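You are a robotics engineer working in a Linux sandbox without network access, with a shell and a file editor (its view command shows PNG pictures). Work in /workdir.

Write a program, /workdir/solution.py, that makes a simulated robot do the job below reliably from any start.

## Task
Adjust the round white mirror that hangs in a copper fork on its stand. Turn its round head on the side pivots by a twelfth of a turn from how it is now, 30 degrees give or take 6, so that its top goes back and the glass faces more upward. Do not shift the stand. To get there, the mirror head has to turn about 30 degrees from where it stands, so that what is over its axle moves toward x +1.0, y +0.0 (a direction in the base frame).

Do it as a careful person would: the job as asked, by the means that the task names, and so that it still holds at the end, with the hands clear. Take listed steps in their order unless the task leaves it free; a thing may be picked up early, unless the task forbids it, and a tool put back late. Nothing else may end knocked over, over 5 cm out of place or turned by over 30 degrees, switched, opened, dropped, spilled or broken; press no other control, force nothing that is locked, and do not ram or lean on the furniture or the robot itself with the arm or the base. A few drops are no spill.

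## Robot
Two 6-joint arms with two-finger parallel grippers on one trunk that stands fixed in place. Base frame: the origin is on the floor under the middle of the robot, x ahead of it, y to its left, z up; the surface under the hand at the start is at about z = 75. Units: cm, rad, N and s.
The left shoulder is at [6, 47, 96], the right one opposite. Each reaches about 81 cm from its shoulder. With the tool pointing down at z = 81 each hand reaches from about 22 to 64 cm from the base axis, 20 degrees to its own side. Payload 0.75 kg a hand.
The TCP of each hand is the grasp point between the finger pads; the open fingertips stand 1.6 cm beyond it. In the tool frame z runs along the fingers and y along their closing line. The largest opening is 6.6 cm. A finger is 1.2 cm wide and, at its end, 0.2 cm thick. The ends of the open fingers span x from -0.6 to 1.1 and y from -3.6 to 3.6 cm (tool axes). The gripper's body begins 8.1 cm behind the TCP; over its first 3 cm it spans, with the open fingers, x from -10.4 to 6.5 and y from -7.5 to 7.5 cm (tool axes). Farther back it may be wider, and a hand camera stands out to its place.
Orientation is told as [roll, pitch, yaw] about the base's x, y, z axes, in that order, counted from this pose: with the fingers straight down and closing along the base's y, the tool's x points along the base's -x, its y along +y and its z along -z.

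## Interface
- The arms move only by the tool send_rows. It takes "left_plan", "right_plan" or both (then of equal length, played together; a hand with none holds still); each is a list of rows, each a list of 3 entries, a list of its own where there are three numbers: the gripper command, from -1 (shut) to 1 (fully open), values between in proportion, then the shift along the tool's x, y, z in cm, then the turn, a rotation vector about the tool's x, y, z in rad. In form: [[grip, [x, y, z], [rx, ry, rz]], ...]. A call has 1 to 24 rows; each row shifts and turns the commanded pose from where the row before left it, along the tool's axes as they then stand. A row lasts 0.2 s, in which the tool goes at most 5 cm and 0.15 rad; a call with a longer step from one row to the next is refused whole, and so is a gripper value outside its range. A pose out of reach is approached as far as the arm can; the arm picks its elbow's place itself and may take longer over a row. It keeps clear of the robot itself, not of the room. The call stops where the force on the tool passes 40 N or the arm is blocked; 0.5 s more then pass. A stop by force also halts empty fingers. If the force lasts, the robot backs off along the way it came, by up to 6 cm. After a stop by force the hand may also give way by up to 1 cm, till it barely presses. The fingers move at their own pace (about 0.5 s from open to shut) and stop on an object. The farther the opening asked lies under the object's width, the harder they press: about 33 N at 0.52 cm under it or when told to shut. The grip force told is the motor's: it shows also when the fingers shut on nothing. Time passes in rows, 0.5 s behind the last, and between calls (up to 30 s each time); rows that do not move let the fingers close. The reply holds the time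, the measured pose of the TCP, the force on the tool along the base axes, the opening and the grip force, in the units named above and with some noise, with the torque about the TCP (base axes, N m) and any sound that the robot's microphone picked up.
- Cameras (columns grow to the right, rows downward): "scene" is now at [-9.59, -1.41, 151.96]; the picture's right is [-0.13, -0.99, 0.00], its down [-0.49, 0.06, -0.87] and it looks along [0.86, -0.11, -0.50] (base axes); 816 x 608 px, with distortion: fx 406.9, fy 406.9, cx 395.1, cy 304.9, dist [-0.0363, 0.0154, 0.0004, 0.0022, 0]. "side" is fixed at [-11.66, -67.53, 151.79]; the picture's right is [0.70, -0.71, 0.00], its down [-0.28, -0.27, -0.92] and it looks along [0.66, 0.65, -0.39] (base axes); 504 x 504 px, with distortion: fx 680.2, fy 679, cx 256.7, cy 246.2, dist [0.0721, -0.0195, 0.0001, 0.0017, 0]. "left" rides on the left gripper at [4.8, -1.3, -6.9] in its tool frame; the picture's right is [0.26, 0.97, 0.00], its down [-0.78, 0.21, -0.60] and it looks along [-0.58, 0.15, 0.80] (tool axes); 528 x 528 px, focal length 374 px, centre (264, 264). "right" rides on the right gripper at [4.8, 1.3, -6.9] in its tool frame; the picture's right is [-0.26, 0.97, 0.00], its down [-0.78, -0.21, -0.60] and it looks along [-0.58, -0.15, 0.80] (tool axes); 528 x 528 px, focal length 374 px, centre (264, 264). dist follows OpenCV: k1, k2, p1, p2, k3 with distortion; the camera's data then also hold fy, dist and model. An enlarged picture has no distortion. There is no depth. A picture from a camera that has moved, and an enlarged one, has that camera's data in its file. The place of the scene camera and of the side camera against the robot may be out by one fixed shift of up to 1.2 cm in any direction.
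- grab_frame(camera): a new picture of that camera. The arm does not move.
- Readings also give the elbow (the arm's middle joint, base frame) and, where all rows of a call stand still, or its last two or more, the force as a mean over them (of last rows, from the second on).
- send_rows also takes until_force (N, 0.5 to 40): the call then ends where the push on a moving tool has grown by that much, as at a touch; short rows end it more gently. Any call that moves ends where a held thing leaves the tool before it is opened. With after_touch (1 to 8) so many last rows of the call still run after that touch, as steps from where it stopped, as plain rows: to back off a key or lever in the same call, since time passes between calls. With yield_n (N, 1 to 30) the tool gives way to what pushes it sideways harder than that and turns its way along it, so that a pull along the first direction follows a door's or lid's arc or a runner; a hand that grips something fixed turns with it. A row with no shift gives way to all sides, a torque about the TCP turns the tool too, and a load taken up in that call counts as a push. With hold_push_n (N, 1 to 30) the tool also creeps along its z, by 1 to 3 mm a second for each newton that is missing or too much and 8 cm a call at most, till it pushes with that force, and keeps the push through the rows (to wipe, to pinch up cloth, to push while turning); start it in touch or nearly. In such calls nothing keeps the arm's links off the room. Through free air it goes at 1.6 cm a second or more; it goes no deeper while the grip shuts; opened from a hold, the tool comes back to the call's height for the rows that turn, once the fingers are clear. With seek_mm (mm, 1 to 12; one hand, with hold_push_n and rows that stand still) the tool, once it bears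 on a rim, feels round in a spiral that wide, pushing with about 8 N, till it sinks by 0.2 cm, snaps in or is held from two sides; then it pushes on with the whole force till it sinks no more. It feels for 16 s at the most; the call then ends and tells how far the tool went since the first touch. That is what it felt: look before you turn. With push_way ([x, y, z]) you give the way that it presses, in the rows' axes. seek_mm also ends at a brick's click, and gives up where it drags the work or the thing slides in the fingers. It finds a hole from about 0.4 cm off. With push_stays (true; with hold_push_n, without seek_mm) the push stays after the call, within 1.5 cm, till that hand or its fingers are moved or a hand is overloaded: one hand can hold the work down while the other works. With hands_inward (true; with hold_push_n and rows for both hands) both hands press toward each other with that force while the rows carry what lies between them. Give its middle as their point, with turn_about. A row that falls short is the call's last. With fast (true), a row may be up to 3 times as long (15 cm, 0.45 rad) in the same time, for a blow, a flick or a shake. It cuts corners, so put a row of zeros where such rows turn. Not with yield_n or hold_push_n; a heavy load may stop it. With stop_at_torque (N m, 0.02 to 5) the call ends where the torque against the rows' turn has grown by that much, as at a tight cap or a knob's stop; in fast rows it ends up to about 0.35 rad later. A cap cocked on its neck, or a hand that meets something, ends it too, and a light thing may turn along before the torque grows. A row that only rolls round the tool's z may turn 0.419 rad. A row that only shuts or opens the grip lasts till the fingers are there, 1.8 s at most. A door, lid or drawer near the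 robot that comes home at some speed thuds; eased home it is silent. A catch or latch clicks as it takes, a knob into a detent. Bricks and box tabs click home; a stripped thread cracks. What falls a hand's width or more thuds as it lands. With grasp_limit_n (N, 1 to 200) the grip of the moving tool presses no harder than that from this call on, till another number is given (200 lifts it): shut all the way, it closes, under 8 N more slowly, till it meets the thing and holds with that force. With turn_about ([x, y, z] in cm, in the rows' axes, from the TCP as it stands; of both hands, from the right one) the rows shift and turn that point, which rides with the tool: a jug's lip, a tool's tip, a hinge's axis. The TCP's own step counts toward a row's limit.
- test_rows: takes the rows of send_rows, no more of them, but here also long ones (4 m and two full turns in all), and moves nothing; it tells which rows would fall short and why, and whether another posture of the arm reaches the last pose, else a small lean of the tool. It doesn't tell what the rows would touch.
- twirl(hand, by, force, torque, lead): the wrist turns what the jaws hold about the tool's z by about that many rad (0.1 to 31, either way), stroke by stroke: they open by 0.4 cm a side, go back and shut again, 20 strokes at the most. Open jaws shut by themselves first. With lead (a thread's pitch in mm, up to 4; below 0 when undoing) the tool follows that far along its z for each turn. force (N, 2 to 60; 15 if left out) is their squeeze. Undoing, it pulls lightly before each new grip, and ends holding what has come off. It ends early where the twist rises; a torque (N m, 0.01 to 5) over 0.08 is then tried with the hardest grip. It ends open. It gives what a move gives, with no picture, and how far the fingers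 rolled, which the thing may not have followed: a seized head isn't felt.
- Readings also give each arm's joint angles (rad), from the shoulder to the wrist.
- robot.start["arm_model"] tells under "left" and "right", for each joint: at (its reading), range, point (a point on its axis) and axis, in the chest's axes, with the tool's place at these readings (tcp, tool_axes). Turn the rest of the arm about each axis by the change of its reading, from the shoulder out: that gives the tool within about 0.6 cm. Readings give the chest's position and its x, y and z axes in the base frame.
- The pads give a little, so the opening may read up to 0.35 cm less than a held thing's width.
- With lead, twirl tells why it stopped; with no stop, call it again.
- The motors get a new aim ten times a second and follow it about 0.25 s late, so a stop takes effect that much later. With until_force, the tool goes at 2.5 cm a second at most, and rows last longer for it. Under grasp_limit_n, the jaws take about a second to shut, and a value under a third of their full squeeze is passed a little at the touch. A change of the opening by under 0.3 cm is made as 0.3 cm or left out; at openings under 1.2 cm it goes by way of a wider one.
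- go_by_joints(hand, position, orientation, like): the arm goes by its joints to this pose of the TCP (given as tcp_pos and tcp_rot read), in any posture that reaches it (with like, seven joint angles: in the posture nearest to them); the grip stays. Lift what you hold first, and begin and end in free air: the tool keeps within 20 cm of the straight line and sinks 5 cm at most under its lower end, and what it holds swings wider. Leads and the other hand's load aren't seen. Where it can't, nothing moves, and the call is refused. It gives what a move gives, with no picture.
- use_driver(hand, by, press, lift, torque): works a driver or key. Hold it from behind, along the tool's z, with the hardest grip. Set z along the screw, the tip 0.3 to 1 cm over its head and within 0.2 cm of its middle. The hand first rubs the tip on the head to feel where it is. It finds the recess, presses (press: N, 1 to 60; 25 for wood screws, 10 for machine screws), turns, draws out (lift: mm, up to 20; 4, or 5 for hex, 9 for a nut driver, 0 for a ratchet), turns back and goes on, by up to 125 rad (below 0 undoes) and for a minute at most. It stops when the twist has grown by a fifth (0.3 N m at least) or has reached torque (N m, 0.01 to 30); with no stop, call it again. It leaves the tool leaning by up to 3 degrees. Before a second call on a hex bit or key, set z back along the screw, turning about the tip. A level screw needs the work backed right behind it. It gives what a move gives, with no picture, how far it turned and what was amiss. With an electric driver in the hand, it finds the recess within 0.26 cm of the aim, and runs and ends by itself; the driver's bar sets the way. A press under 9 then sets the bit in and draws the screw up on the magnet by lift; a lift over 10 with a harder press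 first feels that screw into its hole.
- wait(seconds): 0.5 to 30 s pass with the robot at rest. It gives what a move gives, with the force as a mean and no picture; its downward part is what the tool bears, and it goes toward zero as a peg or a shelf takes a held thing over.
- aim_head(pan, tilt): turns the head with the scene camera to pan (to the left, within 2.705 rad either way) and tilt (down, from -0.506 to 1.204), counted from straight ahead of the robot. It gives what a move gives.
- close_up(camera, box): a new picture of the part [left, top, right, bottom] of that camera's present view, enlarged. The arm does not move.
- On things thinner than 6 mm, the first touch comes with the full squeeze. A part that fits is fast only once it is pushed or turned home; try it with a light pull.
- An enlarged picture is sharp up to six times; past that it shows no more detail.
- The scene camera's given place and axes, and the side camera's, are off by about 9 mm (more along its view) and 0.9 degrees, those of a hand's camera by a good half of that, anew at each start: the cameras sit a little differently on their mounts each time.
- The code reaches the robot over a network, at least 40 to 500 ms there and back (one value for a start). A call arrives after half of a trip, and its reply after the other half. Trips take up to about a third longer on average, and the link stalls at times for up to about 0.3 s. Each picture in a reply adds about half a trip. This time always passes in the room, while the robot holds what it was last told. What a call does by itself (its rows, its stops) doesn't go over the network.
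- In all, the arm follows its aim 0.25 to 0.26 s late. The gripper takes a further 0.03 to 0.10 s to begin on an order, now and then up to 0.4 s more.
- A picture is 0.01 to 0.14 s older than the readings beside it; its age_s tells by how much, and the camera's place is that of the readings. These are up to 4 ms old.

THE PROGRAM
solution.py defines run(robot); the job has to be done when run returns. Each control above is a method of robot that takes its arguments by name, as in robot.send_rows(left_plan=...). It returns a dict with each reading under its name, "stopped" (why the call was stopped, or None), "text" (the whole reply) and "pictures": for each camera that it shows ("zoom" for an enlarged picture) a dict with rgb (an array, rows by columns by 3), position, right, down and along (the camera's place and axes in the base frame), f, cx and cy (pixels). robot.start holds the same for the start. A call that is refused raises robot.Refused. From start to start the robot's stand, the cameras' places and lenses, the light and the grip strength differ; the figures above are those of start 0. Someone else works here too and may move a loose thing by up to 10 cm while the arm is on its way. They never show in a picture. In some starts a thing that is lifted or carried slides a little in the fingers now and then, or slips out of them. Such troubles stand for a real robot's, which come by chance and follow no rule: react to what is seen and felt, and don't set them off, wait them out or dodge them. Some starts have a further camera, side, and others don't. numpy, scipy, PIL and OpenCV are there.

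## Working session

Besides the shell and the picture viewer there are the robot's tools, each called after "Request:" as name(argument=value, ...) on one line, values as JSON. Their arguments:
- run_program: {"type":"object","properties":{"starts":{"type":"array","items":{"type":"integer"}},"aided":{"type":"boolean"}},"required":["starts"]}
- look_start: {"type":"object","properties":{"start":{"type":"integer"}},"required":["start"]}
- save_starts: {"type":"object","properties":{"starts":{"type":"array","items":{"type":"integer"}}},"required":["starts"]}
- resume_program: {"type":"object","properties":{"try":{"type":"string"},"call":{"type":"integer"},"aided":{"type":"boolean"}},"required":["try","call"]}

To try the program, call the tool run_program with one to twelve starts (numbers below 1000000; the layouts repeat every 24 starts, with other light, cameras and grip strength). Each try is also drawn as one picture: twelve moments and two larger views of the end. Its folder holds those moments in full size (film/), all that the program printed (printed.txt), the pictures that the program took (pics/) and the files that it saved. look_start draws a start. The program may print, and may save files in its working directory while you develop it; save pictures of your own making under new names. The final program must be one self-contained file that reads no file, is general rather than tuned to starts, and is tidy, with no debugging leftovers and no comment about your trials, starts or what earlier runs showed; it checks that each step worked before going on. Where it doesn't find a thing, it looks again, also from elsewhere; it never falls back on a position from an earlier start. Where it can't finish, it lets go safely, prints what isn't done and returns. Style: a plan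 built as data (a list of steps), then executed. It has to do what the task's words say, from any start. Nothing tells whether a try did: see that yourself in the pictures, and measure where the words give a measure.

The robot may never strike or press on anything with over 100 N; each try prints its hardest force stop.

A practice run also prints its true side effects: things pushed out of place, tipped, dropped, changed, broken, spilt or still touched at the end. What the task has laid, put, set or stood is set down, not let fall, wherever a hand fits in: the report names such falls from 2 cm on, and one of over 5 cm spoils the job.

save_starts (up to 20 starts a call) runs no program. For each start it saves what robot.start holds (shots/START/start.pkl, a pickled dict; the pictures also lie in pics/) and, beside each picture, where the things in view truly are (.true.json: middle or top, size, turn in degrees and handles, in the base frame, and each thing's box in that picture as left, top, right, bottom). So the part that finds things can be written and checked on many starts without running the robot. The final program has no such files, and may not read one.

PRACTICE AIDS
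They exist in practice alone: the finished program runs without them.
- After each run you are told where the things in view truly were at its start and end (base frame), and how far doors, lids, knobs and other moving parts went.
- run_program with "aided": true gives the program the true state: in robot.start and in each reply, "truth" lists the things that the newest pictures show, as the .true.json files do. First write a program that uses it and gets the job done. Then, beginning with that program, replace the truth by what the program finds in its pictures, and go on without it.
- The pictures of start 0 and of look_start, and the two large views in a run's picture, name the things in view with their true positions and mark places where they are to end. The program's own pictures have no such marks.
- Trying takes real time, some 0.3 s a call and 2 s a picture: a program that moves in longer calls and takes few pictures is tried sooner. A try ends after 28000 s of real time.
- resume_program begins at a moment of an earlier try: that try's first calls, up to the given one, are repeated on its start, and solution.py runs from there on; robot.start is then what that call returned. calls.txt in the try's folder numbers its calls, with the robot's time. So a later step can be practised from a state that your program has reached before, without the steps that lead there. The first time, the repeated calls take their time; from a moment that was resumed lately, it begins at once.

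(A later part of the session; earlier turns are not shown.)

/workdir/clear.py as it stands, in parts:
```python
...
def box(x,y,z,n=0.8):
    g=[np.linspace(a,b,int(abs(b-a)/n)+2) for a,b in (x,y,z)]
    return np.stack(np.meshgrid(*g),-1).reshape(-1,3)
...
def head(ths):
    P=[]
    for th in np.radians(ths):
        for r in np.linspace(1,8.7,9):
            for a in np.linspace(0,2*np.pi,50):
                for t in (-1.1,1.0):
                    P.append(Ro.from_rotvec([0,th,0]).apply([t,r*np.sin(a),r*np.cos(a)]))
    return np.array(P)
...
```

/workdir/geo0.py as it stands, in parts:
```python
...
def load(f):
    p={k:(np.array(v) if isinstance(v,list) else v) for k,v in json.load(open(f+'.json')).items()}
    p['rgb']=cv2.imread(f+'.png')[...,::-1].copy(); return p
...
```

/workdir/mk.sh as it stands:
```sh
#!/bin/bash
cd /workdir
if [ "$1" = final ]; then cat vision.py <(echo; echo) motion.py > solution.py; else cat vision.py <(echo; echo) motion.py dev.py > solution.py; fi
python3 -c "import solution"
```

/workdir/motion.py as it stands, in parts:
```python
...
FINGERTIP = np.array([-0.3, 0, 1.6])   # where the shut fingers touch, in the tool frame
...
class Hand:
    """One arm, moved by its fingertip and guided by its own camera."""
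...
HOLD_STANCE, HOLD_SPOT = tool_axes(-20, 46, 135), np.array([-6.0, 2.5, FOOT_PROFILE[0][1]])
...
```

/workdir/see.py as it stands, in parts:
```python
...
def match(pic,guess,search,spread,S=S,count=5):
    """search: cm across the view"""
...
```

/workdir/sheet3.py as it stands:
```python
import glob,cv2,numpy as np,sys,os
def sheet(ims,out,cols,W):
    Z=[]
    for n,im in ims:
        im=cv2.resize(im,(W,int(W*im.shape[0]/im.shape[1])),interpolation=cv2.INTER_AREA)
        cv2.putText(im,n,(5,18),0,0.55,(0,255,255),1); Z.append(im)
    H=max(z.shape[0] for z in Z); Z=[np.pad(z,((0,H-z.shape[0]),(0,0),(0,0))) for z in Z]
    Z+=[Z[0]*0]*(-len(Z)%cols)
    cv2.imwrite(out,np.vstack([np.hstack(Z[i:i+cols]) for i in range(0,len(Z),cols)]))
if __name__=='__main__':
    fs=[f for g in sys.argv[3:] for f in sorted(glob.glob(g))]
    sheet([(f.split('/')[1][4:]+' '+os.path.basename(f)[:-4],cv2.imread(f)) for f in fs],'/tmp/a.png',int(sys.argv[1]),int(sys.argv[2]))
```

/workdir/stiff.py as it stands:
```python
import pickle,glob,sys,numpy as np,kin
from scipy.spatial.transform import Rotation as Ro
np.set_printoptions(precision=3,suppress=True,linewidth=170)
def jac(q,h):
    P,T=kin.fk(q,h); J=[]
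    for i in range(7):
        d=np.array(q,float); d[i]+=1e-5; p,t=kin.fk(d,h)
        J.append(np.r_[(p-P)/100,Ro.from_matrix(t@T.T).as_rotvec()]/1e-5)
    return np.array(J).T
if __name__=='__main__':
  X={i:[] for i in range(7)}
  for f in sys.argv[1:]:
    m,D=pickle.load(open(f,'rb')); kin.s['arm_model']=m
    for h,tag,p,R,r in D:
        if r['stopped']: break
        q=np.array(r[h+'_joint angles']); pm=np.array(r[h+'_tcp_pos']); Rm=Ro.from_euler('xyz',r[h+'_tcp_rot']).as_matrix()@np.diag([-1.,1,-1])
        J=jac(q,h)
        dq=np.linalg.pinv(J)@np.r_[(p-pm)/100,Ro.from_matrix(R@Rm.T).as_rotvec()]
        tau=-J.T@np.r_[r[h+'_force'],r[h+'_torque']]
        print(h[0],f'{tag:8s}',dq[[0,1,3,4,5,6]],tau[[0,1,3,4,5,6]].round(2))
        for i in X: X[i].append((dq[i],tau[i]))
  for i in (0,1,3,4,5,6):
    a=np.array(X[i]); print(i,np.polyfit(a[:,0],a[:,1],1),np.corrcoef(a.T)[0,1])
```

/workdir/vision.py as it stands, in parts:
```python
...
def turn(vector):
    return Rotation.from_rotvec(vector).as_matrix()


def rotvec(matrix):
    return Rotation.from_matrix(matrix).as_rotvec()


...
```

```bash
cd /workdir && sed -n 9,20p runs/028_start2402/calls.txt; sed -n 13,15p runs/028_start2402/log.txt; P=runs/028_start2402/pics && python3 sheet3.py 4 330 $P/006_left.png $P/008_left.png $P/026_left.png $P/028_left.png; cat > solution.py <<'E'
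def run(robot):
    s = robot.start
    print(s["stopped"], [k for k in s])
    print(s["text"][:1500])
E
sed -n 60,330p vision.py
```

```text
9 14.7 s send_rows
10 14.7 s close_up
11 16.5 s send_rows
12 18.4 s send_rows
13 20.4 s send_rows
14 21.8 s send_rows
15 23.6 s send_rows
16 24.4 s send_rows
17 29.8 s send_rows
18 29.9 s close_up
19 31.0 s close_up
20 37.4 s send_rows
l shift leave_f 23.6 tip [ -8.52   3.66 -17.85] lead [-0.24 -0.65  2.4 ] [-2. -0. -0.] F [  5. -16. -11.] TRUE 0.0 [45.3, -4.8, 96.0] yaw -2.0 tilt 0 
l shift leave_f 24.4 tip [ -8.68   3.7  -17.65] lead [-7.61  2.15 14.04] [-2. -0. -0.] F [  6. -16. -10.] TRUE 0.0 [45.3, -4.8, 96.0] yaw -2.0 tilt 0 
l go_hom leave_f 29.8 tip [-5.98 51.38  6.84] lead [-7.19  2.91 12.24] [-1. -1.  1.] F [-5.  0. -8.] TRUE 0.0 [45.3, -4.8, 96.0] yaw -2.0 tilt 0 
    def local(self, point):
        return (point - self.origin) @ self.axes

    def turned(self, rotation, centre):
        return Mirror(rotation @ self.axes, centre + rotation @ (self.origin - centre), self.angle)


# ---------------------------------------------------------------- the mirror's outline
# An edge sample is three vectors: its place, its tangent and its outward direction.

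def circle(centre, axes, radius, count):
    angles = (np.arange(count) + 0.5) * 2 * np.pi / count
    out = np.outer(np.cos(angles), axes[0]) + np.outer(np.sin(angles), axes[1])
    return np.stack([centre + radius * out, np.cross(axes[2], out), out], 1)


def tube(corners, radius, eye):
    """Both flanks of a bent tube."""
    samples = []
    for a, b in zip(np.array(corners[:-1]), np.array(corners[1:])):
        length, along = np.linalg.norm(b - a), unit(b - a)
        spine = a + np.outer(np.linspace(0.7, length - 0.7, int(length / 0.6)), along)
        across = unit(np.cross(along, spine - eye))
        for out in (across, -across):
            samples.append(np.stack([spine + radius * out, np.tile(along, (len(spine), 1)), out], 1))
    return np.concatenate(samples)


def silhouette(centre, axes, profile, eye, count):
    """The contour of a convex turned body: where a face in sight meets one out of sight."""
    rings = np.stack([circle(centre + height * axes[2], axes, radius, count) for radius, height in profile])
    slopes = np.diff(profile, axis=0)
    facing = np.vstack([[0, 1], np.c_[-slopes[:, 1], slopes[:, 0]], [0, -1]])
    normals = facing[:, 0, None, None] * rings[0, :, 2] + facing[:, 1, None, None] * axes[2]
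    in_sight = (normals * (eye - np.concatenate([rings[:1], rings])[:, :, 0])).sum(-1) > 0
    return rings[in_sight[1:] != in_sight[:-1]]


def outline(angle, eye):
    """The edge samples in sight of the eye, their kinds, and which of them belong to the head."""
    tilt = turn(angle * Y)
    front = -tilt @ X
    axes = np.array([tilt @ Z, Y, front])
    head = [silhouette(np.zeros(3), axes, HEAD_PROFILE, eye, 80)]
    if unit(eye) @ front > 0.25:
        head += [circle(FACE * front, axes, GLASS_RADIUS, 64), circle(FACE * front, axes, RING_RADIUS, 40)]
    foot = silhouette(FOOT_CENTRE, np.eye(3), FOOT_PROFILE, eye, 72)
    on_table = foot[:, 0, 2] < FOOT_PROFILE[-1][1] + 0.1
    parts = [(np.concatenate(head), STEP), (tube(FORK, FORK_RADIUS, eye), COPPER),
             (tube(POST, POST_RADIUS, eye), STEP), (foot[~on_table], STEP), (foot[on_table], VALLEY),
             (circle(BUTTON, np.eye(3), BUTTON_RADIUS, 24), DARK)]
    samples = np.concatenate([part for part, _ in parts])
    kinds = np.concatenate([np.full(len(part), kind) for part, kind in parts])
    of_head = np.arange(len(samples)) < len(parts[0][0])
    places, behind_head = samples[:, 0], np.zeros(len(samples), bool)
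    for depth in (-0.6, 0.2, FACE):
        share = (depth - places @ front) / ((eye - places) @ front + 1e-9)
        crossing = places + share[:, None] * (eye - places)
        behind_head |= (share > 0) & (share < 1) & (np.linalg.norm(crossing, axis=1) < HEAD_PROFILE[1][0] + 0.1)
    shown = of_head | ~behind_head
    return samples[shown], kinds[shown], of_head[shown]


# ---------------------------------------------------------------- fitting the outline to a picture
# Pixels and directions in a picture are complex numbers: column + 1j * row.

Drawing = namedtuple("Drawing", "places pixels normals kinds of_head")
Fit = namedtuple("Fit", "mirror score agreement")


def project(picture, points):
    ray = points - picture["position"]
    depth = np.maximum(ray @ picture["along"], 1e-3)
    x, y = ray @ picture["right"] / depth, ray @ picture["down"] / depth
    if picture.get("dist") is not None:
        k1, k2, p1, p2, k3 = picture["dist"]
        r2 = np.minimum(x * x + y * y, 4)
        radial = 1 + r2 * (k1 + r2 * (k2 + r2 * k3))
        x, y = (x * radial + 2 * p1 * x * y + p2 * (r2 + 2 * x * x),
                y * radial + 2 * p2 * x * y + p1 * (r2 + 2 * y * y))
    column = picture["cx"] + picture["f"] * x - 0.5
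    row = picture["cy"] + picture.get("fy", picture["f"]) * y - 0.5
    return column + 1j * row


def draw(picture, mirror):
    samples, kinds, of_head = outline(mirror.angle, mirror.local(picture["position"]))
    places = mirror.point(samples[:, 0])
    pixels = project(picture, places)
    along, out = (project(picture, places + 0.05 * samples[:, i] @ mirror.axes.T) - pixels for i in (1, 2))
    normals = 1j * along / (np.abs(along) + 1e-9)
    normals *= np.where((normals * out.conj()).real < 0, -1, 1)
    return Drawing(places, pixels, normals, kinds, of_head)


def brightness(picture):
    grey = cv2.GaussianBlur(picture["rgb"].astype(np.float32).mean(2), (0, 0), 1.2)
    return grey / np.percentile(grey, 85)


def robot_parts(dark):
    """The large dark patches that reach in from the picture's border."""
    _, labels, stats, _ = cv2.connectedComponentsWithStats(dark.astype(np.uint8))
    at_border = np.unique(np.r_[labels[0], labels[-1], labels[:, 0], labels[:, -1]])
    return np.isin(labels, [i for i in at_border if i and stats[i, cv2.CC_STAT_AREA] > 2000])


def edge_maps(picture, blur, pixels_per_cm):
    """Strength and direction of each kind of edge; zero where the robot is in the way."""
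    rgb = picture["rgb"].astype(np.float32)
    log = np.log(cv2.GaussianBlur(rgb, (0, 0), blur) + 0.1 * rgb.mean())
    grey, warmth = log.mean(2), log[..., 0] - log[..., 2]

    def gradient(image):
        return (cv2.Sobel(image, -1, 1, 0) + 1j * cv2.Sobel(image, -1, 0, 1)) * blur * 0.31

    def saturate(value, level):
        return value / (np.abs(value) + level)

    lighter, warmer = gradient(grey), gradient(warmth)
    width = 0.25 * pixels_per_cm
    soft = cv2.GaussianBlur(grey, (0, 0), width)
    bend = cv2.Sobel(soft, -1, 2, 0) - cv2.Sobel(soft, -1, 0, 2) + 2j * cv2.Sobel(soft, -1, 1, 1)
    maps = np.stack([saturate(np.sqrt(lighter ** 2 + 2 * warmer ** 2), 0.04),
                     saturate(bend * (width ** 2 + blur ** 2) / 4, 0.03),
                     saturate(0.3 * lighter * np.minimum(1, np.abs(warmer) / 0.05) - warmer, 0.1),
                     saturate(lighter, 0.25)], -1).astype(np.complex64)
    maps[..., STEP] *= np.exp(1j * np.angle(maps[..., STEP]))
    free = (~robot_parts(brightness(picture) < 0.45)).astype(np.uint8)
    room = cv2.distanceTransform(free, cv2.DIST_L2, 3)
    maps[room < 2 * blur + 2] = 0
    maps[room < 2 * blur + 3 * width, VALLEY] = 0
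    return maps


def response(maps, drawing, shift=0):
    """How well each sample, moved by shift, lies on an edge of its kind (-1 to 1)."""
    pixels, normals = drawing.pixels + shift, drawing.normals
    column, row = np.rint(pixels.real).astype(int), np.rint(pixels.imag).astype(int)
    inside = (column >= 2) & (column < maps.shape[1] - 2) & (row >= 2) & (row < maps.shape[0] - 2)
    wanted = np.where(drawing.kinds <= VALLEY, normals ** 2, normals)
    return (maps[row * inside, column * inside, drawing.kinds] * wanted.conj()).real * inside


def improve(picture, maps, pixels_per_cm, mirror, reach, guess, spread):
    """One least-squares step toward the edges within reach (cm), held back by the guess."""
    drawing = draw(picture, mirror)
    window = max(reach * pixels_per_cm, 1.3)
    offsets = np.linspace(-2.5, 2.5, max(int(7 * window), 15) | 1)[:, None] * window
    strength = np.maximum(response(maps, drawing, offsets * drawing.normals), 0)
    near = np.exp(-0.5 * (offsets / window) ** 2)
    pull = strength ** 6 * near
    errors = (offsets * pull).sum(0) / (pull.sum(0) + 1e-18)
    weights = (strength ** 2 * near).max(0) / ((reach + 0.1) * pixels_per_cm) ** 2
    arms = drawing.places - mirror.origin
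    motions = [X, Y, Z, *(np.cross(axis, arms) for axis in (X, Y, Z)),
               np.cross(mirror.axes @ Y, arms) * drawing.of_head[:, None]]
    moved = np.array([project(picture, drawing.places + 1e-3 * motion) for motion in motions])
    slopes = ((moved - drawing.pixels) * drawing.normals.conj()).real * 1e3
    to_guess = np.r_[guess.origin - mirror.origin, rotvec(guess.axes @ mirror.axes.T), guess.angle - mirror.angle]
    step = np.linalg.solve((slopes * weights) @ slopes.T + np.diag(spread ** -2.0),
                           (slopes * weights) @ errors + to_guess / spread ** 2)
    return Mirror(turn(step[3:6]) @ mirror.axes, mirror.origin + step[:3], mirror.angle + step[6])


def fit(picture, guess, shift, twist, tilt):
    """The best fit near a guess that may be off by shift (cm), twist and the head's tilt (rad)."""
    spread = np.array([shift / 2] * 3 + [twist] * 3 + [tilt])
    middle = guess.point(MIDDLE)
    ray, distance = unit(middle - picture["position"]), np.linalg.norm(middle - picture["position"])
    pixels_per_cm = picture["f"] / distance
    coarse = edge_maps(picture, max(0.2 * pixels_per_cm, 1.5), pixels_per_cm)
    fine = edge_maps(picture, max(0.08 * pixels_per_cm, 1.0), pixels_per_cm)

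    steps = np.arange(-shift, shift + 0.01, 0.3)
    grid = (steps[:, None] + 1j * steps).ravel()
    candidates = []
    for farther in (-shift / 3, 0, shift / 3):
        for roll in (turn(ray * twist * share) for share in (-1, 0, 1)):
            for angle in guess.angle + np.linspace(-tilt, tilt, 2 * int(tilt / 0.1) + 3)[1:-1]:
                mirror = Mirror(roll @ guess.axes, middle + roll @ (guess.origin - middle) + farther * ray, angle)
                scores = response(coarse, draw(picture, mirror), grid[:, None] * pixels_per_cm).sum(1)
                best = grid[scores.argmax()] * (ray @ picture["along"])
                aside = best.real * picture["right"] + best.imag * picture["down"]
                candidates.append((scores.max(), mirror._replace(origin=mirror.origin + aside)))
    candidates.sort(key=lambda candidate: -candidate[0])

    fits = []
    for rank, (_, mirror) in enumerate(candidates[:6]):
        for reach in np.repeat([0.5, 0.35, 0.25, 0.18, 0.13, 0.1][rank % 2 * 2:], 4):
            mirror = improve(picture, coarse if reach > 0.3 else fine, pixels_per_cm, mirror, reach, guess, spread)
        found = response(fine, draw(picture, mirror))
        fits.append(Fit(mirror, found.sum(), found.sum() / max(np.count_nonzero(found), 1)))
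    return max(fits, key=lambda each: each.score)


def sweep(picture, height):
    """Search the table top in reach; the best place for an upright mirror, or None if none stands out."""
    maps = edge_maps(picture, 1.5, picture["f"] / 85)
    steps = np.arange(-6, 6, 0.5)
    grid = np.stack(np.meshgrid(steps, steps, [0]), -1).reshape(-1, 3)
    found = []
    for x in range(30, 85, 12):
        for y in range(-48, 49, 12):
            for yaw in (-0.3, 0, 0.3):
                mirror = Mirror(turn(yaw * Z), np.array([x, y, height]), 0.0)
                drawing = Drawing(*(field[::2] for field in draw(picture, mirror)))
                slopes = np.array([project(picture, drawing.places + axis) - drawing.pixels for axis in (X, Y, Z)])
                scores = response(maps, drawing, grid @ slopes) @ np.where(drawing.kinds >= COPPER, 3.0, 1.0)
                found.append((scores.max(), mirror._replace(origin=mirror.origin + grid[scores.argmax()])))
    score, mirror = max(found, key=lambda each: each[0])
    elsewhere = max(other for other, place in found if np.linalg.norm(place.origin - mirror.origin) > 14)
    return mirror if score > 1.3 * elsewhere else None
```

View /tmp/a.png

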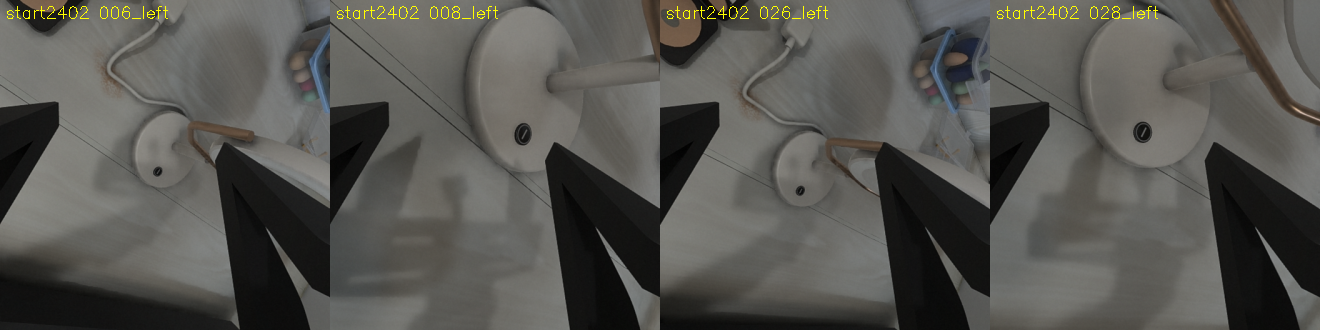

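```bash
cd /workdir && cat solution.py | head; cat geo0.py | head -40; cat see.py | head -40
```

```text
def run(robot):
    s = robot.start
    print(s["stopped"], [k for k in s])
    print(s["text"][:1500])
import numpy as np,cv2,json,pickle
from scipy.spatial.transform import Rotation as Ro
def load(f):
    p={k:(np.array(v) if isinstance(v,list) else v) for k,v in json.load(open(f+'.json')).items()}
    p['rgb']=cv2.imread(f+'.png')[...,::-1].copy(); return p
def back(p,uv,axis,val):
    d=p['along']+p['right']*(uv[0]-p['cx'])/p['f']+p['down']*(uv[1]-p['cy'])/p['f']
    return p['position']+d*(val-p['position'][axis])/d[axis]
if __name__=='__main__':
    np.set_printoptions(precision=2,suppress=True)
    p=load('runs/003_start0/pics/002_zoom')
    for n,uv in dict(lt=(99,327),rt=(676,261),lc=(128,500),rc=(673,428),lb=(268,556),rb=(548,521),lpin=(120,338),rpin=(659,277)).items(): print(n,back(p,uv,0,51.2))
    for n,uv in dict(gl=(191,340),gr=(595,292),gt=(395,168),gb=(380,473),rl=(143,345),rr=(641,285),rtop=(400,127),rbot=(380,506)).items(): print(n,back(p,uv,0,50.2))
    p=load('runs/003_start0/pics/001_zoom')
    for n,uv in dict(l=(303,478),r=(524,470),back=(410,378),btn=(419,516),bl=(404,517),br=(434,516),post=(411,444),pl=(398,440),pr=(424,440)).items(): print(n,back(p,uv,2,76.7))
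    print(back(p,(415,578),2,75.2))
    im=cv2.imread('runs/004_start0/pics/031_right.png'); im2=cv2.imread('runs/004_start0/pics/034_right.png'); im3=cv2.imread('runs/004_start0/pics/013_right.png')
    o=np.hstack([cv2.resize(im2,None,fx=1.5,fy=1.5),cv2.resize(im3[200:464,200:464],None,fx=3,fy=3)])
    cv2.imwrite('/tmp/a.png',(255*(o/255.)**.7).astype(np.uint8))
import numpy as np, cv2
from scipy.spatial.transform import Rotation
def rot(v): return Rotation.from_rotvec(v).as_matrix()
def unit(v): return v/np.linalg.norm(v,axis=-1,keepdims=True)
S=dict(hr=8.6,hm=0.4,hf=0.9,r1=8.3,r2=8.35,hb=-0.8,gr=6.55,gx=0.95,dr=8.1,dx=0.9,fy=9.44,fz=-7.3,fy2=4.9,fz2=-10.9,tr=0.41,pr=0.75,
       ox=-1.2,orr=6.8,ot=-19.35,ob=-20.8,oc=0.5,bx=-5.2,br=0.9,bz=-19.2)
import os,pickle
if os.path.exists('/workdir/S2.pkl'): S.update(pickle.load(open('/workdir/S2.pkl','rb')))
PLAIN,VALLEY,COPPER,DARK=range(4)
def tube(corners,radius,eye,gap=0.6,trim=0.7):
    out=[]
    for a,b in zip(corners[:-1],corners[1:]):
        a,b=np.array(a,float),np.array(b,float); length=np.linalg.norm(b-a); t=(b-a)/length
        c=a+np.linspace(trim,length-trim,int(length/gap))[:,None]*t
        n=unit(np.cross(t,c-eye))
        out+=[np.stack([c+s*radius*n,np.tile(t,(len(c),1)),s*n],1) for s in(1,-1)]
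    return np.concatenate(out)
def circle(centre,axes,radius,count):
    a=(np.arange(count)+.5)*2*np.pi/count
    n=np.outer(np.cos(a),axes[0])+np.outer(np.sin(a),axes[1])
    return np.stack([centre+radius*n,np.cross(axes[2],n),n],1)
def silhouette(centre,axes,profile,eye,count):
    """profile: (radius,height) corners from the top face to the bottom face"""
    profile=np.array(profile)
    rings=np.stack([circle(centre+h*axes[2],axes,r,count) for r,h in profile])
    d=np.diff(profile,axis=0)
    normals=np.vstack([[0,1],np.c_[-d[:,1],d[:,0]],[0,-1]])
    faces=normals[:,0,None,None]*rings[0,:,2]+normals[:,1,None,None]*axes[2]
    seen=(faces*(eye-np.concatenate([rings[:1],rings])[:,:,0])).sum(-1)>0
    return rings[seen[1:]!=seen[:-1]]
def outline(angle,eye,S=S):
    H=rot([0,angle,0]); ha=np.array([H[:,2],H[:,1],-H[:,0]]); I=np.eye(3); O=np.zeros(3)
    half=[(0,S['fy'],.5),(0,S['fy'],S['fz']),(0,S['fy2'],S['fz2'])]
    r,c,t=S['orr'],S['oc'],S['ot']
    foot=silhouette(np.array([S['ox'],0,0]),I,[(r-c,t),(r-.3*c,t-.3*c),(r,t-c),(r,S['ob'])],eye,72); low=foot[:,0,2]<t-c-.1
    front=int(unit(eye)@ha[2]>0.25)
    parts=[(silhouette(O,ha,[(S['r1'],S['hf']),(S['hr'],S['hm']),(S['r2'],S['hb'])],eye,80),PLAIN,0),
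           (circle(S['gx']*ha[2],ha,S['gr'],64)[:64*front],PLAIN,1),
           (circle(S['dx']*ha[2],ha,S['dr'],40)[:40*front],PLAIN,1),
           (tube(half+[(x,-y,z) for x,y,z in half[::-1]],S['tr'],eye),COPPER,2),
```

Request:
resume_program(try="028_start2402", call=16)

```text
start 2402: the program ran to its end; ended at 24 s after 0 calls; force stops 0; side effects: none; picture: runs/029_start2402/film.png
truly, at the start (base frame, cm): mirror head middle [46.2, -5.0, 96.0], turned to 0.0 degrees (shut 0.0, open 50.0); lid middle [50.0, 68.5, 87.7], turned -78.0 degrees; lid middle [55.5, 46.5, 79.8], turned -70.0 degrees; rinsing dish middle [47.5, 58.0, 77.3], turned -90.0 degrees
truly, at the end (base frame, cm): mirror head middle [45.3, -4.8, 96.0], turned to 0.0 degrees (shut 0.0, open 50.0); lighted mirror middle [44.1, -4.8, 85.8], turned -92.0 degrees; lighted mirror cord middle [50.6, 5.6, 76.2]; lighted mirror plug middle [60.0, 10.0, 77.1], turned -90.0 degrees; powder compact middle [50.0, 22.0, 75.6], turned -98.0 degrees; powder compact lid middle [55.6, 21.2, 79.9], turned to 110.0 degrees (shut 0.0, open 125.0); swatch tile middle [47.0, 36.0, 75.3], turned -86.0 degrees; lipstick middle [60.0, 36.0, 78.3], turned -89.0 degrees; lipstick cap middle [60.0, 36.0, 80.1], turned -89.0 degrees
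truly, parts that move: mirror head turns from 0 (shut) to 50 (open) degrees: 0 at the start, 0 to 0 on the way, 0 at the end; powder compact lid turns from 0 (shut) to 125 (open) degrees: 110 at the start, 110 to 110 on the way, 110 at the end; mirror light button slides from 0 (shut) to 2 (open) mm: -0 at the start, -0 to -0 on the way, -0 at the end
None ['stopped', 'text', 'time', 'left_tcp_pos', 'left_tcp_rot', 'left_force', 'left_torque', 'left_width', 'left_gripper_force', 'left_joint angles', 'left_elbow', 'left hand out of reach, approached as far as the arm can', 'right_tcp_pos', 'right_tcp_rot', 'right_force', 'right_torque', 'right_width', 'right_gripper_force', 'right_joint angles', 'right_elbow', "left joints allow a turn about the tool's z of", 'chest position', 'chest axes', 'head pan, tilt', 'pictures', 'arm_model']
time: 24.4
left_tcp_pos: [34.04, -4.59, 79.34]
left_tcp_rot: [0.635, 0.611, -2.562]
left_force: [5.8, -16.8, -9.9]
left_torque: [-0.19, 0.12, -0.32]
left_width: 0.0
left_gripper_force: 25.9
left_joint angles: [1.283, 0.82, 0.0, 1.463, -1.236, 0.707, -0.552]
left_elbow: [13.42, 22.08, 112.09]
left hand out of reach, approached as far as the arm can: row 1 (row 1: the arm would meet the robot's body; short by 2.7 cm and 0.0 rad)
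right_tcp_pos: [30.02, -46.98, 115.8]
right_tcp_rot: [-0.002, 0.009, 0.005]
right_force: [-0.2, 0.0, 0.0]
right_torque: [0.02, -0.06, 0.05]
right_width: 6.6
right_gripper_force: 0.1
right_joint angles: [0.003, -0.335, 0.0, 1.585, -0.002, 1.902, -0.003]
right_elbow: [1.81, -47.0, 126.29]
left joints allow a turn about the tool's z of: [2.443, -3.491]
chest position: [-0.01, -0.0, 95.98]
chest axes: [[1.0, 0.0, 0.0], [0.0, 1.0, 0.0], [0.0, 0.0, 1.0]]
head pan, tilt: [-0.002, 0.749]
```

```bash
cd /workdir && cat body.py | head -60; echo ------; cat clear3.py | head -50; echo -----; python3 - <<'E'
import glob,re,numpy as np
# moves after which the aim leads the tip by an unusual amount (a row fell short)
for f in sorted(glob.glob('runs/0[12]*_start*/log.txt')):
    if int(f[5:8])<14: continue
    for l in open(f):
        m=re.match(r'[lr] (approa|shift|go_hom) \S+ \S+ tip \[[^\]]*\] lead \[([^\]]*)\]',l)
        if m and np.linalg.norm([float(x) for x in m[2].split()])>3.6: print(f[5:-8],l[:110].rstrip())
E
grep -h "LOOK left" runs/01[4-7]*/log.txt runs/028*/log.txt | awk 'NR%2==1' | cut -c1-130 | sort -k3,3n | head -50
```

```text
def head(r): return [t for t in r['truth'] if t['name']=='mirror head'][0]
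def run(robot):
    s=robot.start
    Arm.show=lambda *a:None
    C=np.array(head(s)['centre'])
    L,A=Arm(robot,'left'),Arm(robot,'right')
    robot.aim_head(pan=-0.08,tilt=0.8)
    p=grab(robot,'scene','s')['pictures']['scene']
    zoom(robot,p,C-[0,0,7],17,'z')
    T=tool(-30,45,135); tip=C+[-6.2,2.4,-19.2]; z=T[:,2]
    L.line(tip-14.6*z+[0,0,3],T,tag='far'); grab(robot,'left','far')
    L.line(tip-5.6*z+[0,0,2],T,step=1.5,tag='mid'); grab(robot,'left','mid')
    L.g=-1
    L.line(tip-2.1*z+[0,0,2.5],T,step=1,tag='over'); grab(robot,'left','over')
    T=tool(50,25,180); z=T[:,2]; tip=C+[-1,0,7.8]
    A.line(tip-11.6*z+[-3,0,2],T,tag='far'); grab(robot,'right','far')
    A.line(tip-5.6*z+[-2,0,2],T,step=1.5,tag='mid'); grab(robot,'right','mid')
    A.line(A.p+[-1,-3,6],step=1.5)
    T=tool(90,30,180); z=T[:,2]; g=C+[0,0,7.6]
    A.line(g-11*z+[0,0,2],T,tag='side'); grab(robot,'right','side')
    print(A.last['right_joint angles'],A.last['right_tcp_pos'],A.p,A.last['stopped'])
    pickle.dump([(t,c,{k:v for k,v in r.items() if k not in('pictures','text')}) for t,c,r in LOG],open('log.pkl','wb'))
------
from clear import *
import stiff
np.set_printoptions(precision=2,suppress=True,linewidth=150)
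q0=np.array(s['arm_model']['left']['at'])
for tip in ((-4.6,3.4),(-6.2,2.4)):
  tip=np.array([*tip,-19.4])
  for az in (-10,-20,-30,-40,-50):
    best=[]
    for pitch in range(36,58,3):
        for roll in range(90,181,15):
            T=tool(az,pitch,roll)
            d=min(tree.query(v[::3]@T.T+tip)[0].min() for k,v in parts.items())
            tb=min((v@T.T+tip)[:,2].min() for k,v in parts.items() if k!='fing')+21
            best.append((round(min(d,tb),1),pitch,roll,round(d,1),round(tb,1)))
    cur=[b for b in best if b[1:3]==(45,135)]
    best.sort(reverse=True)
    _,pitch,roll,_,_=best[0]; T=tool(az,pitch,roll)
    q,e=ik(np.array([51.2,-5,96])+tip-1.6*T[:,2],T,np.array([1,.85,0,1.43,-1.2,.37,-.8]),'left')
    print(tip,az,[tuple(map(float,b)) for b in best[:3]+cur],q,round(e,2))
-----
028_start2402 l shift leave_f 24.4 tip [ -8.68   3.7  -17.65] lead [-7.61  2.15 14.04] [-2. -0. -0.] F [  6. -16. -10.] TRUE
028_start2402 l go_hom leave_f 29.8 tip [-5.98 51.38  6.84] lead [-7.19  2.91 12.24] [-1. -1.  1.] F [-5.  0. -8.] TRUE 0.0
  LOOK left 24 0.47 ang -0.8 tip [ -6.28   3.15 -17.16] skew [ 2.1 -2.3 -1.2] off [0.3  0.03 0.31]
  LOOK left 24 0.58 ang 0.3 tip [ -6.68   3.3  -17.47] skew [-1.6 -2.5 -3.3] off [0.84 0.37 0.13]
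  LOOK left 26 0.50 ang 0.0 tip [ -6.56   3.15 -17.34] skew [-0.   1.1  3.7] off [-0.06  0.02 -0.09]
  LOOK left 27 0.55 ang 0.1 tip [ -6.61   3.3  -17.21] skew [-3.7  2.4  5.5] off [ 0.63 -0.21  0.36]
  LOOK left 28 0.50 ang 0.3 tip [ -6.68   3.19 -17.23] skew [ 2.4 -0.7  1.2] off [ 0.07 -0.09 -0.21]
  LOOK left 30 0.51 ang -0.8 tip [ -6.42   3.18 -17.26] skew [ 2.  -2.  -2.7] off [-0.29 -0.04 -0.23]
  LOOK left 30 0.57 ang 0.2 tip [ -6.4    3.53 -17.39] skew [-2.7 -0.1  2. ] off [ 0.23 -0.68  0.41]
  LOOK left 31 0.62 ang 0.1 tip [ -6.35   3.34 -17.18] skew [-0.7 -0.1 -1.2] off [-0.15  0.13 -0.08]
  LOOK left 33 0.60 ang 0.2 tip [ -6.47   3.39 -17.38] skew [ 0.1  0.  -0.1] off [-0.08 -0.37 -0.09]
  LOOK left 35 0.58 ang -0.4 tip [ -6.56   3.13 -17.1 ] skew [ 0.6 -1.4  0.3] off [-0.52 -0.13  0.27]
  LOOK left 37 0.60 ang 0.2 tip [ -6.4    3.18 -17.34] skew [-1.1  5.4  6. ] off [-0.69 -0.04  0.5 ]
  LOOK left 40 0.64 ang -0.2 tip [ -6.47   3.21 -17.2 ] skew [0.4 0.3 0.6] off [-0.84  0.31  0.51]
  LOOK left 55 0.58 ang 0.4 tip [-11.01   4.17 -13.58] skew [ 4.5 -0.4  0.2] off [0.08 0.08 0.23]
  LOOK left 60 0.59 ang -0.1 tip [-11.19   4.28 -12.35] skew [-3.6  2.5  5.4] off [ 0.17  0.83 -0.29]
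  LOOK left 63 0.63 ang 0.5 tip [-11.48   3.9  -13.06] skew [-2.3  4.7  4.7] off [-0.27 -0.28  0.76]
  LOOK left 64 0.58 ang -0.6 tip [-10.43   4.52 -13.03] skew [ 3.6 -3.1 -2.7] off [-0.17 -0.2   0.  ]
  LOOK left 64 0.59 ang -0.7 tip [-11.06   4.98 -12.96] skew [ 3.  -2.5 -0.8] off [-0.28  0.18  0.59]
  LOOK left 65 0.58 ang -0.8 tip [-10.04   4.69 -12.99] skew [ 3.5 -2.4 -2.3] off [0.09 0.09 0.25]
  LOOK left 66 0.50 ang 0.3 tip [ -9.8    7.42 -13.46] skew [-0.9 -7.2 -1.8] off [-0.45 -0.97 -0.1 ]
  LOOK left 66 0.60 ang -0.6 tip [-10.25   5.63 -13.06] skew [ 1.1 -3.4 -1.3] off [0.02 0.75 0.07]
  LOOK left 67 0.60 ang -0.7 tip [-10.08   5.56 -13.17] skew [ 1.2 -3.4 -1.5] off [0.03 0.73 0.04]
  LOOK left 67 0.60 ang -0.8 tip [-10.26   4.9  -13.01] skew [ 3.4 -2.4 -2.2] off [0.07 0.11 0.28]
  LOOK left 70 0.58 ang -0.1 tip [-10.32   4.92 -13.08] skew [ 3.3 -2.1 -1.9] off [-0.74 -0.11 -0.32]
  LOOK left 71 0.62 ang 0.0 tip [-11.15   3.91 -12.52] skew [-2.8  2.3  5.1] off [-0.44 -0.04  0.82]
  LOOK left 71 0.64 ang -0.1 tip [-11.07   3.95 -12.33] skew [0.  1.1 3.8] off [-0.08  0.03 -0.06]
  LOOK left 72 0.62 ang -0.8 tip [-10.18   4.31 -12.39] skew [ 1.3 -0.8 -0.1] off [ 0.21 -0.05  0.23]
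  LOOK left 72 0.63 ang -0.0 tip [-10.98   4.15 -12.35] skew [-0.1  1.1  3.8] off [-0.08  0.03 -0.06]
  LOOK left 72 0.63 ang 1.6 tip [-11.07   4.21 -12.41] skew [-0.1  1.1  3.9] off [-0.1   0.03 -0.05]
  LOOK left 74 0.64 ang 0.2 tip [-10.14   4.71 -13.02] skew [-2.5 -0.2  2. ] off [ 0.23 -0.68  0.41]
  LOOK left 76 0.64 ang -0.0 tip [-10.33   4.41 -11.92] skew [ 0.5 -2.7 -1.1] off [ 0.25  0.17 -0.05]
  LOOK left 77 0.62 ang 0.0 tip [-10.18   4.45 -11.95] skew [ 0.5 -2.8 -1.2] off [ 0.25  0.17 -0.05]
  LOOK left 78 0.62 ang -0.6 tip [ -9.55   4.38 -12.09] skew [-0.  -0.6 -1.8] off [ 0.13  0.45 -0.06]
  LOOK left 78 0.67 ang -0.2 tip [-10.28   4.08 -12.42] skew [ 2.  -0.3 -2. ] off [ 0.12 -0.    0.25]
  LOOK left 79 0.64 ang -0.1 tip [-10.24   4.3  -12.47] skew [-5.  -0.4  1.5] off [-0.22  0.51  0.97]
  LOOK left 79 0.65 ang 0.0 tip [-10.28   4.4  -11.86] skew [ 0.5 -2.7 -1.1] off [ 0.25  0.17 -0.05]
  LOOK left 79 0.67 ang 5.4 tip [-10.46   4.17 -12.31] skew [-2.5  0.   2.3] off [ 0.23 -0.68  0.41]
  LOOK left 80 0.64 ang -0.1 tip [ -9.97   4.34 -12.02] skew [-1.9 -0.7 -2.3] off [ 0.09  0.3  -0.57]
  LOOK left 80 0.65 ang 0.1 tip [-10.14   4.11 -12.15] skew [ 0.2  0.9 -0.9] off [-0.01 -0.17  0.12]
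  LOOK left 83 0.64 ang -0.0 tip [ -9.87   4.31 -12.44] skew [-3.3  0.3  1.8] off [-0.96  0.17  0.78]
  LOOK left 83 0.65 ang -0.2 tip [ -9.89   4.38 -12.74] skew [-4.3  2.2  2.3] off [-0.56  0.46  0.65]
  LOOK left 83 0.65 ang 0.6 tip [-10.42   4.35 -11.48] skew [ 0.6 -2.7 -1.2] off [ 0.25  0.17 -0.05]
  LOOK left 83 0.66 ang 1.3 tip [-10.35   4.23 -11.5 ] skew [ 0.6 -2.7 -1.1] off [ 0.25  0.17 -0.05]
  LOOK left 98 0.66 ang -0.6 tip [ -9.23   5.65 -12.48] skew [ 3.4 -4.5 -4.7] off [-0.34 -0.61  1.06]
  LOOK left 115 0.66 ang 0.4 tip [ -8.93   5.07 -11.2 ] skew [ 2.5 -5.9 -5.9] off [-0.45 -0.97 -0.1 ]
  LOOK left 124 0.56 ang -0.8 tip [-3.85 19.5   5.5 ] skew [ 2.3 -1.4 -2.4] off [-0.29 -0.04 -0.23]
  LOOK left 128 0.57 ang -0.8 tip [-3.22 17.94  4.08] skew [ 2.6 -1.7 -1. ] off [0.3  0.03 0.31]
  LOOK left 132 0.57 ang -0.2 tip [-4.78 17.85  5.77] skew [0.4 0.9 0.8] off [-0.84  0.31  0.51]
  LOOK left 133 0.60 ang -0.4 tip [-4.29 17.12  5.34] skew [ 0.5 -0.8  0.4] off [-0.52 -0.13  0.27]
  LOOK left 146 0.55 ang 0.3 tip [-4.92 19.05  4.94] skew [-1.1 -3.2 -3.2] off [0.84 0.37 0.13]
  LOOK left 156 0.60 ang 0.2 tip [-5.98 18.55  7.1 ] skew [-2.3  0.1  2.1] off [ 0.23 -0.68  0.41]
```

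```bash
cd /workdir && ./mk.sh final && cat >> solution.py <<'E'


def run(robot):
    hand = Hand(robot, "left", HOLD_STANCE)
    out = []
    def rows_to(start, poses):
        (p, A), rows = start, []
        for q, B in poses:
            rows.append([-1.0, ((q - p) @ A).tolist(), rotvec(A.T @ B).tolist()]); p, A = q, B
        return rows
    first = True
    for name, skew in (("0", [0, 0, 0]), ("-", [3, -6.5, -6]), ("+", [-3, 6.5, 6]), ("bad", [-1, -7.2, -1.8])):
        A = turn(np.radians(skew)) @ HOLD_STANCE
        for y in (-8, -3):
            line = []
            for z in (75, 77, 80, 83, 86, 89, 92):
                poses = [(np.array([45, 10, 100.]), A)] + [(np.array([x, y, z]) - A @ FINGERTIP, A) for x in np.arange(44, 21, -1.0)]
                r = robot.test_rows(left_plan=rows_to(hand.aim, poses))
                if first: out.append(r["text"]); out.append(str(list(r))); first = False
                import re
                m = re.search(r"row (\d+)", r["text"])
                line.append(f"z{z}: {45 - (int(m[1]) - 1) if m else '-'}")
            out.append(f"{name} y {y} first bad tip x " + "  ".join(line))
    print("\n".join(out))
E
```

```text
(no output)
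```

Request:
run_program(starts=[2402], aided=true)

```text
start 2402: the program ran to its end; ended at 5 s after 56 calls; force stops 0; side effects: none; picture: runs/030_start2402/film.png
truly, at the start (base frame, cm): mirror head middle [46.2, -5.0, 96.0], turned to 0.0 degrees (shut 0.0, open 50.0); lid middle [50.0, 68.5, 87.7], turned -78.0 degrees; lid middle [55.5, 46.5, 79.8], turned -70.0 degrees; rinsing dish middle [47.5, 58.0, 77.3], turned -90.0 degrees
truly, at the end (base frame, cm): mirror head middle [46.2, -5.0, 96.0], turned to 0.0 degrees (shut 0.0, open 50.0); lid middle [50.0, 68.5, 87.7], turned -78.0 degrees; lid middle [55.5, 46.5, 79.8], turned -70.0 degrees; rinsing dish middle [47.5, 58.0, 77.3], turned -90.0 degrees
truly, parts that move: mirror head turns from 0 (shut) to 50 (open) degrees: 0 at the start, 0 to 0 on the way, 0 at the end
left hand would fall short: row 12, 13, 14, 15, 16, 17, 18, 19, 20, 21, 22, 23, 24 (row 12: the arm would meet the robot's body; short by 0.5 cm and 0.0 rad; no clear posture reaches the last pose from here)
['stopped', 'text', 'left hand would fall short', 'truth', 'pictures']
0 y -8 first bad tip x z75: 34  z77: 34  z80: 34  z83: 24  z86: -  z89: -  z92: -
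0 y -3 first bad tip x z75: 34  z77: 34  z80: 34  z83: 24  z86: -  z89: -  z92: -
- y -8 first bad tip x z75: 34  z77: 34  z80: 34  z83: 26  z86: -  z89: -  z92: -
- y -3 first bad tip x z75: 34  z77: 34  z80: 34  z83: 26  z86: -  z89: -  z92: -
+ y -8 first bad tip x z75: 33  z77: 33  z80: 26  z83: 23  z86: -  z89: -  z92: -
+ y -3 first bad tip x z75: 33  z77: 33  z80: 26  z83: 23  z86: -  z89: -  z92: -
bad y -8 first bad tip x z75: 34  z77: 34  z80: 34  z83: 32  z86: -  z89: -  z92: -
bad y -3 first bad tip x z75: 34  z77: 34  z80: 34  z83: 32  z86: -  z89: -  z92: -
```

```bash
cd /workdir && cat clear.py; sed -n 1,40p clear2.py; python3 - <<'E'
import glob,json,numpy as np
np.set_printoptions(precision=1,suppress=True)
o=[]
for d in sorted(glob.glob('runs/0*_start*')):
    n=int(d[5:8]); st=int(d.split('start')[1])
    if n not in (15,16,19,20,28): continue
    fs=sorted(glob.glob(d+'/pics/*_left.json'))
    if len(fs)<3: continue
    p=json.load(open(fs[2])); piv=np.array([51.2,-5,96]) if st%24 in(0,3,6) else np.array([46.2,-10,96]) if st%24 in(1,4,7,9,11) else np.array([46.2,-5,96])
    o.append(np.array(p['position'])-piv)
o=np.array(o); print(len(o),o.mean(0),o.std(0),o.min(0),o.max(0))
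E
```

```text
import numpy as np
from explib import tool
from kin import *
from scipy.spatial import cKDTree
def box(x,y,z,n=0.8):
    g=[np.linspace(a,b,int(abs(b-a)/n)+2) for a,b in (x,y,z)]
    return np.stack(np.meshgrid(*g),-1).reshape(-1,3)
# relative to tip
parts={'rail':box((-2.7,3),(-7.5,7.5),(-12,-9.2)),'cam':box((2,7),(-2.8,2.8),(-11.5,-8.3)),'brk':box((-11,-6),(-2.3,2.3),(-15.3,-10.7)),'body':box((-6,2.7),(-2.7,2.7),(-23,-12)),
 'fing':np.vstack([box((-0.5-d*.33,0.6+d*.38),(-0.2-d*.4,.2+d*.4),(-d,-d)) for d in np.linspace(3,6.5,5)]+[box((-2.7,3),(-2.7,2.7),(-9,-6.5))])}
def head(ths):
    P=[]
    for th in np.radians(ths):
        for r in np.linspace(1,8.7,9):
            for a in np.linspace(0,2*np.pi,50):
                for t in (-1.1,1.0):
                    P.append(Ro.from_rotvec([0,th,0]).apply([t,r*np.sin(a),r*np.cos(a)]))
    return np.array(P)
fork=np.array([[0,9.4,.5],[0,9.4,-6],[0,4,-10.2],[0,-4,-10.2],[0,-9.4,-6],[0,-9.4,.5]])
F=np.vstack([np.linspace(a,b,15) for a,b in zip(fork,fork[1:])]+[np.linspace([-.5,0,-10],[-.5,0,-19],15)])
tree=cKDTree(np.vstack([head(np.arange(0,39,4)),F]))
if __name__=='__main__':
  tip=np.array([-1.2-2.6,3.4,-19.2])
  for az in (-25,-35,-50):
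    for pitch in (35,40,45,50,55):
        o=[]
        for roll in (0,45,90,135,180,-135,-90,-45):
            T=tool(az,pitch,roll)
            d={k:tree.query(v@T.T+tip)[0].min() for k,v in parts.items()}
            tb=min((v@T.T+tip)[:,2].min() for k,v in parts.items() if k!='fing')+21
            k=min(d,key=d.get)
            o.append(f'{roll:4d}:{d[k]:4.1f}{k[0]} t{tb:4.1f}')
        print(az,pitch,' |'.join(o))
from clear import *
np.set_printoptions(precision=2,suppress=True,linewidth=150)
q0=np.array(s['arm_model']['left']['at'])
for tp in ((-3.4,3.4),(-2.3,4.3)):
  tip=np.array([-1.2+tp[0],tp[1],-19.2])
  for az in (-50,-60,-70,-80,-90):
    best=[]
    for pitch in range(30,62,3):
        for roll in range(-180,180,15):
            T=tool(az,pitch,roll)
            d=min(tree.query(v[::3]@T.T+tip)[0].min() for k,v in parts.items())
            tb=min((v@T.T+tip)[:,2].min() for k,v in parts.items() if k!='fing')+21
            best.append((round(min(d,tb),1),pitch,roll,round(d,1),round(tb,1)))
    best.sort(reverse=True)
    _,pitch,roll,_,_=best[0]; T=tool(az,pitch,roll)
    q,e=ik(np.array([51.2,-5,96])+tip-1.6*T[:,2],T,q0+[.8,.8,0,0,0,-1,0],'left')
    print(tp,az,[tuple(map(float,b)) for b in best[:4]],q,round(e,2))
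56 [-12.6  10.   -4. ] [1.  2.5 2.9] [-14.9   7.4  -5.9] [-7.8 27.  17.5]
```

```bash
cd /workdir && ./mk.sh final && cat > clear4.py <<'E'
from clear import *
import solution as S
T=S.HOLD_STANCE; f=T[:,2]; H=S.HOLD_SPOT
shut=dict(parts); opened=dict(parts)
opened['fing']=np.vstack([box((-0.5-d*.33,0.6+d*.38),(s*3.3,s*(3.6+d*.45)),(-d,-d)) for d in np.linspace(0,6.5,8) for s in(1,-1)]+[box((-2.7,3),(-6,6),(-9,-6.5))])
trees={a:cKDTree(np.vstack([head([a]),F])) for a in (0,12,24,32)}
def cl(p,tip,a): 
    d={k:trees[a].query(v@T.T+tip)[0].min() for k,v in p.items()}; k=min(d,key=d.get); return d[k],k
survey=np.array([-5.3,17.5,6.6]); over=H-f+2*S.Z
for name,look in (('old',H-7*f+2.5*S.Z),('a',H-6*f+3.5*S.Z),('b',H-5*f+4*S.Z),('c',H-5.5*f+3.5*S.Z)):
    print(name,look.round(1))
    for a in trees:
        print('   ',a,'survey->look %.1f %s'%min(cl(opened,p,a) for p in np.linspace(survey,look,25)),' look %.1f %s'%cl(opened,look,a),' look->over(shut) %.1f %s'%min(cl(shut,p,a) for p in np.linspace(look,over,10)),' hold %.1f %s'%cl(shut,H,a))
for name,a1,a2 in (('old',-4*f+1.5*S.Z,-12*f+3*S.Z),):
    p0=H+1.5*S.Z; p1=p0+a1; p2=p1+a2
    print('retreat',[ '%.1f %s'%cl(shut,p,32) for p in (p0,(p0+p1)/2,p1,p1+a2/4,p1+a2/2,p2)])
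E
python3 clear4.py
```

```text
old [-10.6   4.2 -12. ]
    0 survey->look 5.0 fing  look 8.3 fing  look->over(shut) 5.3 cam  hold 4.9 cam
    12 survey->look 5.2 fing  look 6.7 fing  look->over(shut) 3.9 cam  hold 3.7 cam
    24 survey->look 4.1 fing  look 5.3 fing  look->over(shut) 2.6 cam  hold 3.1 cam
    32 survey->look 3.1 fing  look 4.5 fing  look->over(shut) 1.9 cam  hold 2.7 rail
a [ -9.9   3.9 -11.7]
    0 survey->look 4.8 fing  look 7.6 fing  look->over(shut) 5.3 cam  hold 4.9 cam
    12 survey->look 5.0 fing  look 5.9 fing  look->over(shut) 3.9 cam  hold 3.7 cam
    24 survey->look 3.6 fing  look 4.5 fing  look->over(shut) 2.6 cam  hold 3.1 cam
    32 survey->look 2.6 fing  look 3.8 fing  look->over(shut) 1.9 cam  hold 2.7 rail
b [ -9.3   3.7 -11.9]
    0 survey->look 4.5 fing  look 7.0 fing  look->over(shut) 5.3 cam  hold 4.9 cam
    12 survey->look 4.6 fing  look 5.4 fing  look->over(shut) 3.9 cam  hold 3.7 cam
    24 survey->look 3.0 fing  look 3.9 fing  look->over(shut) 2.6 cam  hold 3.1 cam
    32 survey->look 2.1 fing  look 3.1 fing  look->over(shut) 1.9 cam  hold 2.7 rail
c [ -9.6   3.8 -12. ]
    0 survey->look 4.7 fing  look 7.3 fing  look->over(shut) 5.3 cam  hold 4.9 cam
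    12 survey->look 4.8 fing  look 5.7 fing  look->over(shut) 3.9 cam  hold 3.7 cam
    24 survey->look 3.3 fing  look 4.3 fing  look->over(shut) 2.6 cam  hold 3.1 cam
    32 survey->look 2.3 fing  look 3.5 fing  look->over(shut) 1.9 cam  hold 2.7 rail
retreat ['2.0 cam', '2.6 cam', '4.6 cam', '5.9 fing', '8.2 fing', '14.1 fing']
```

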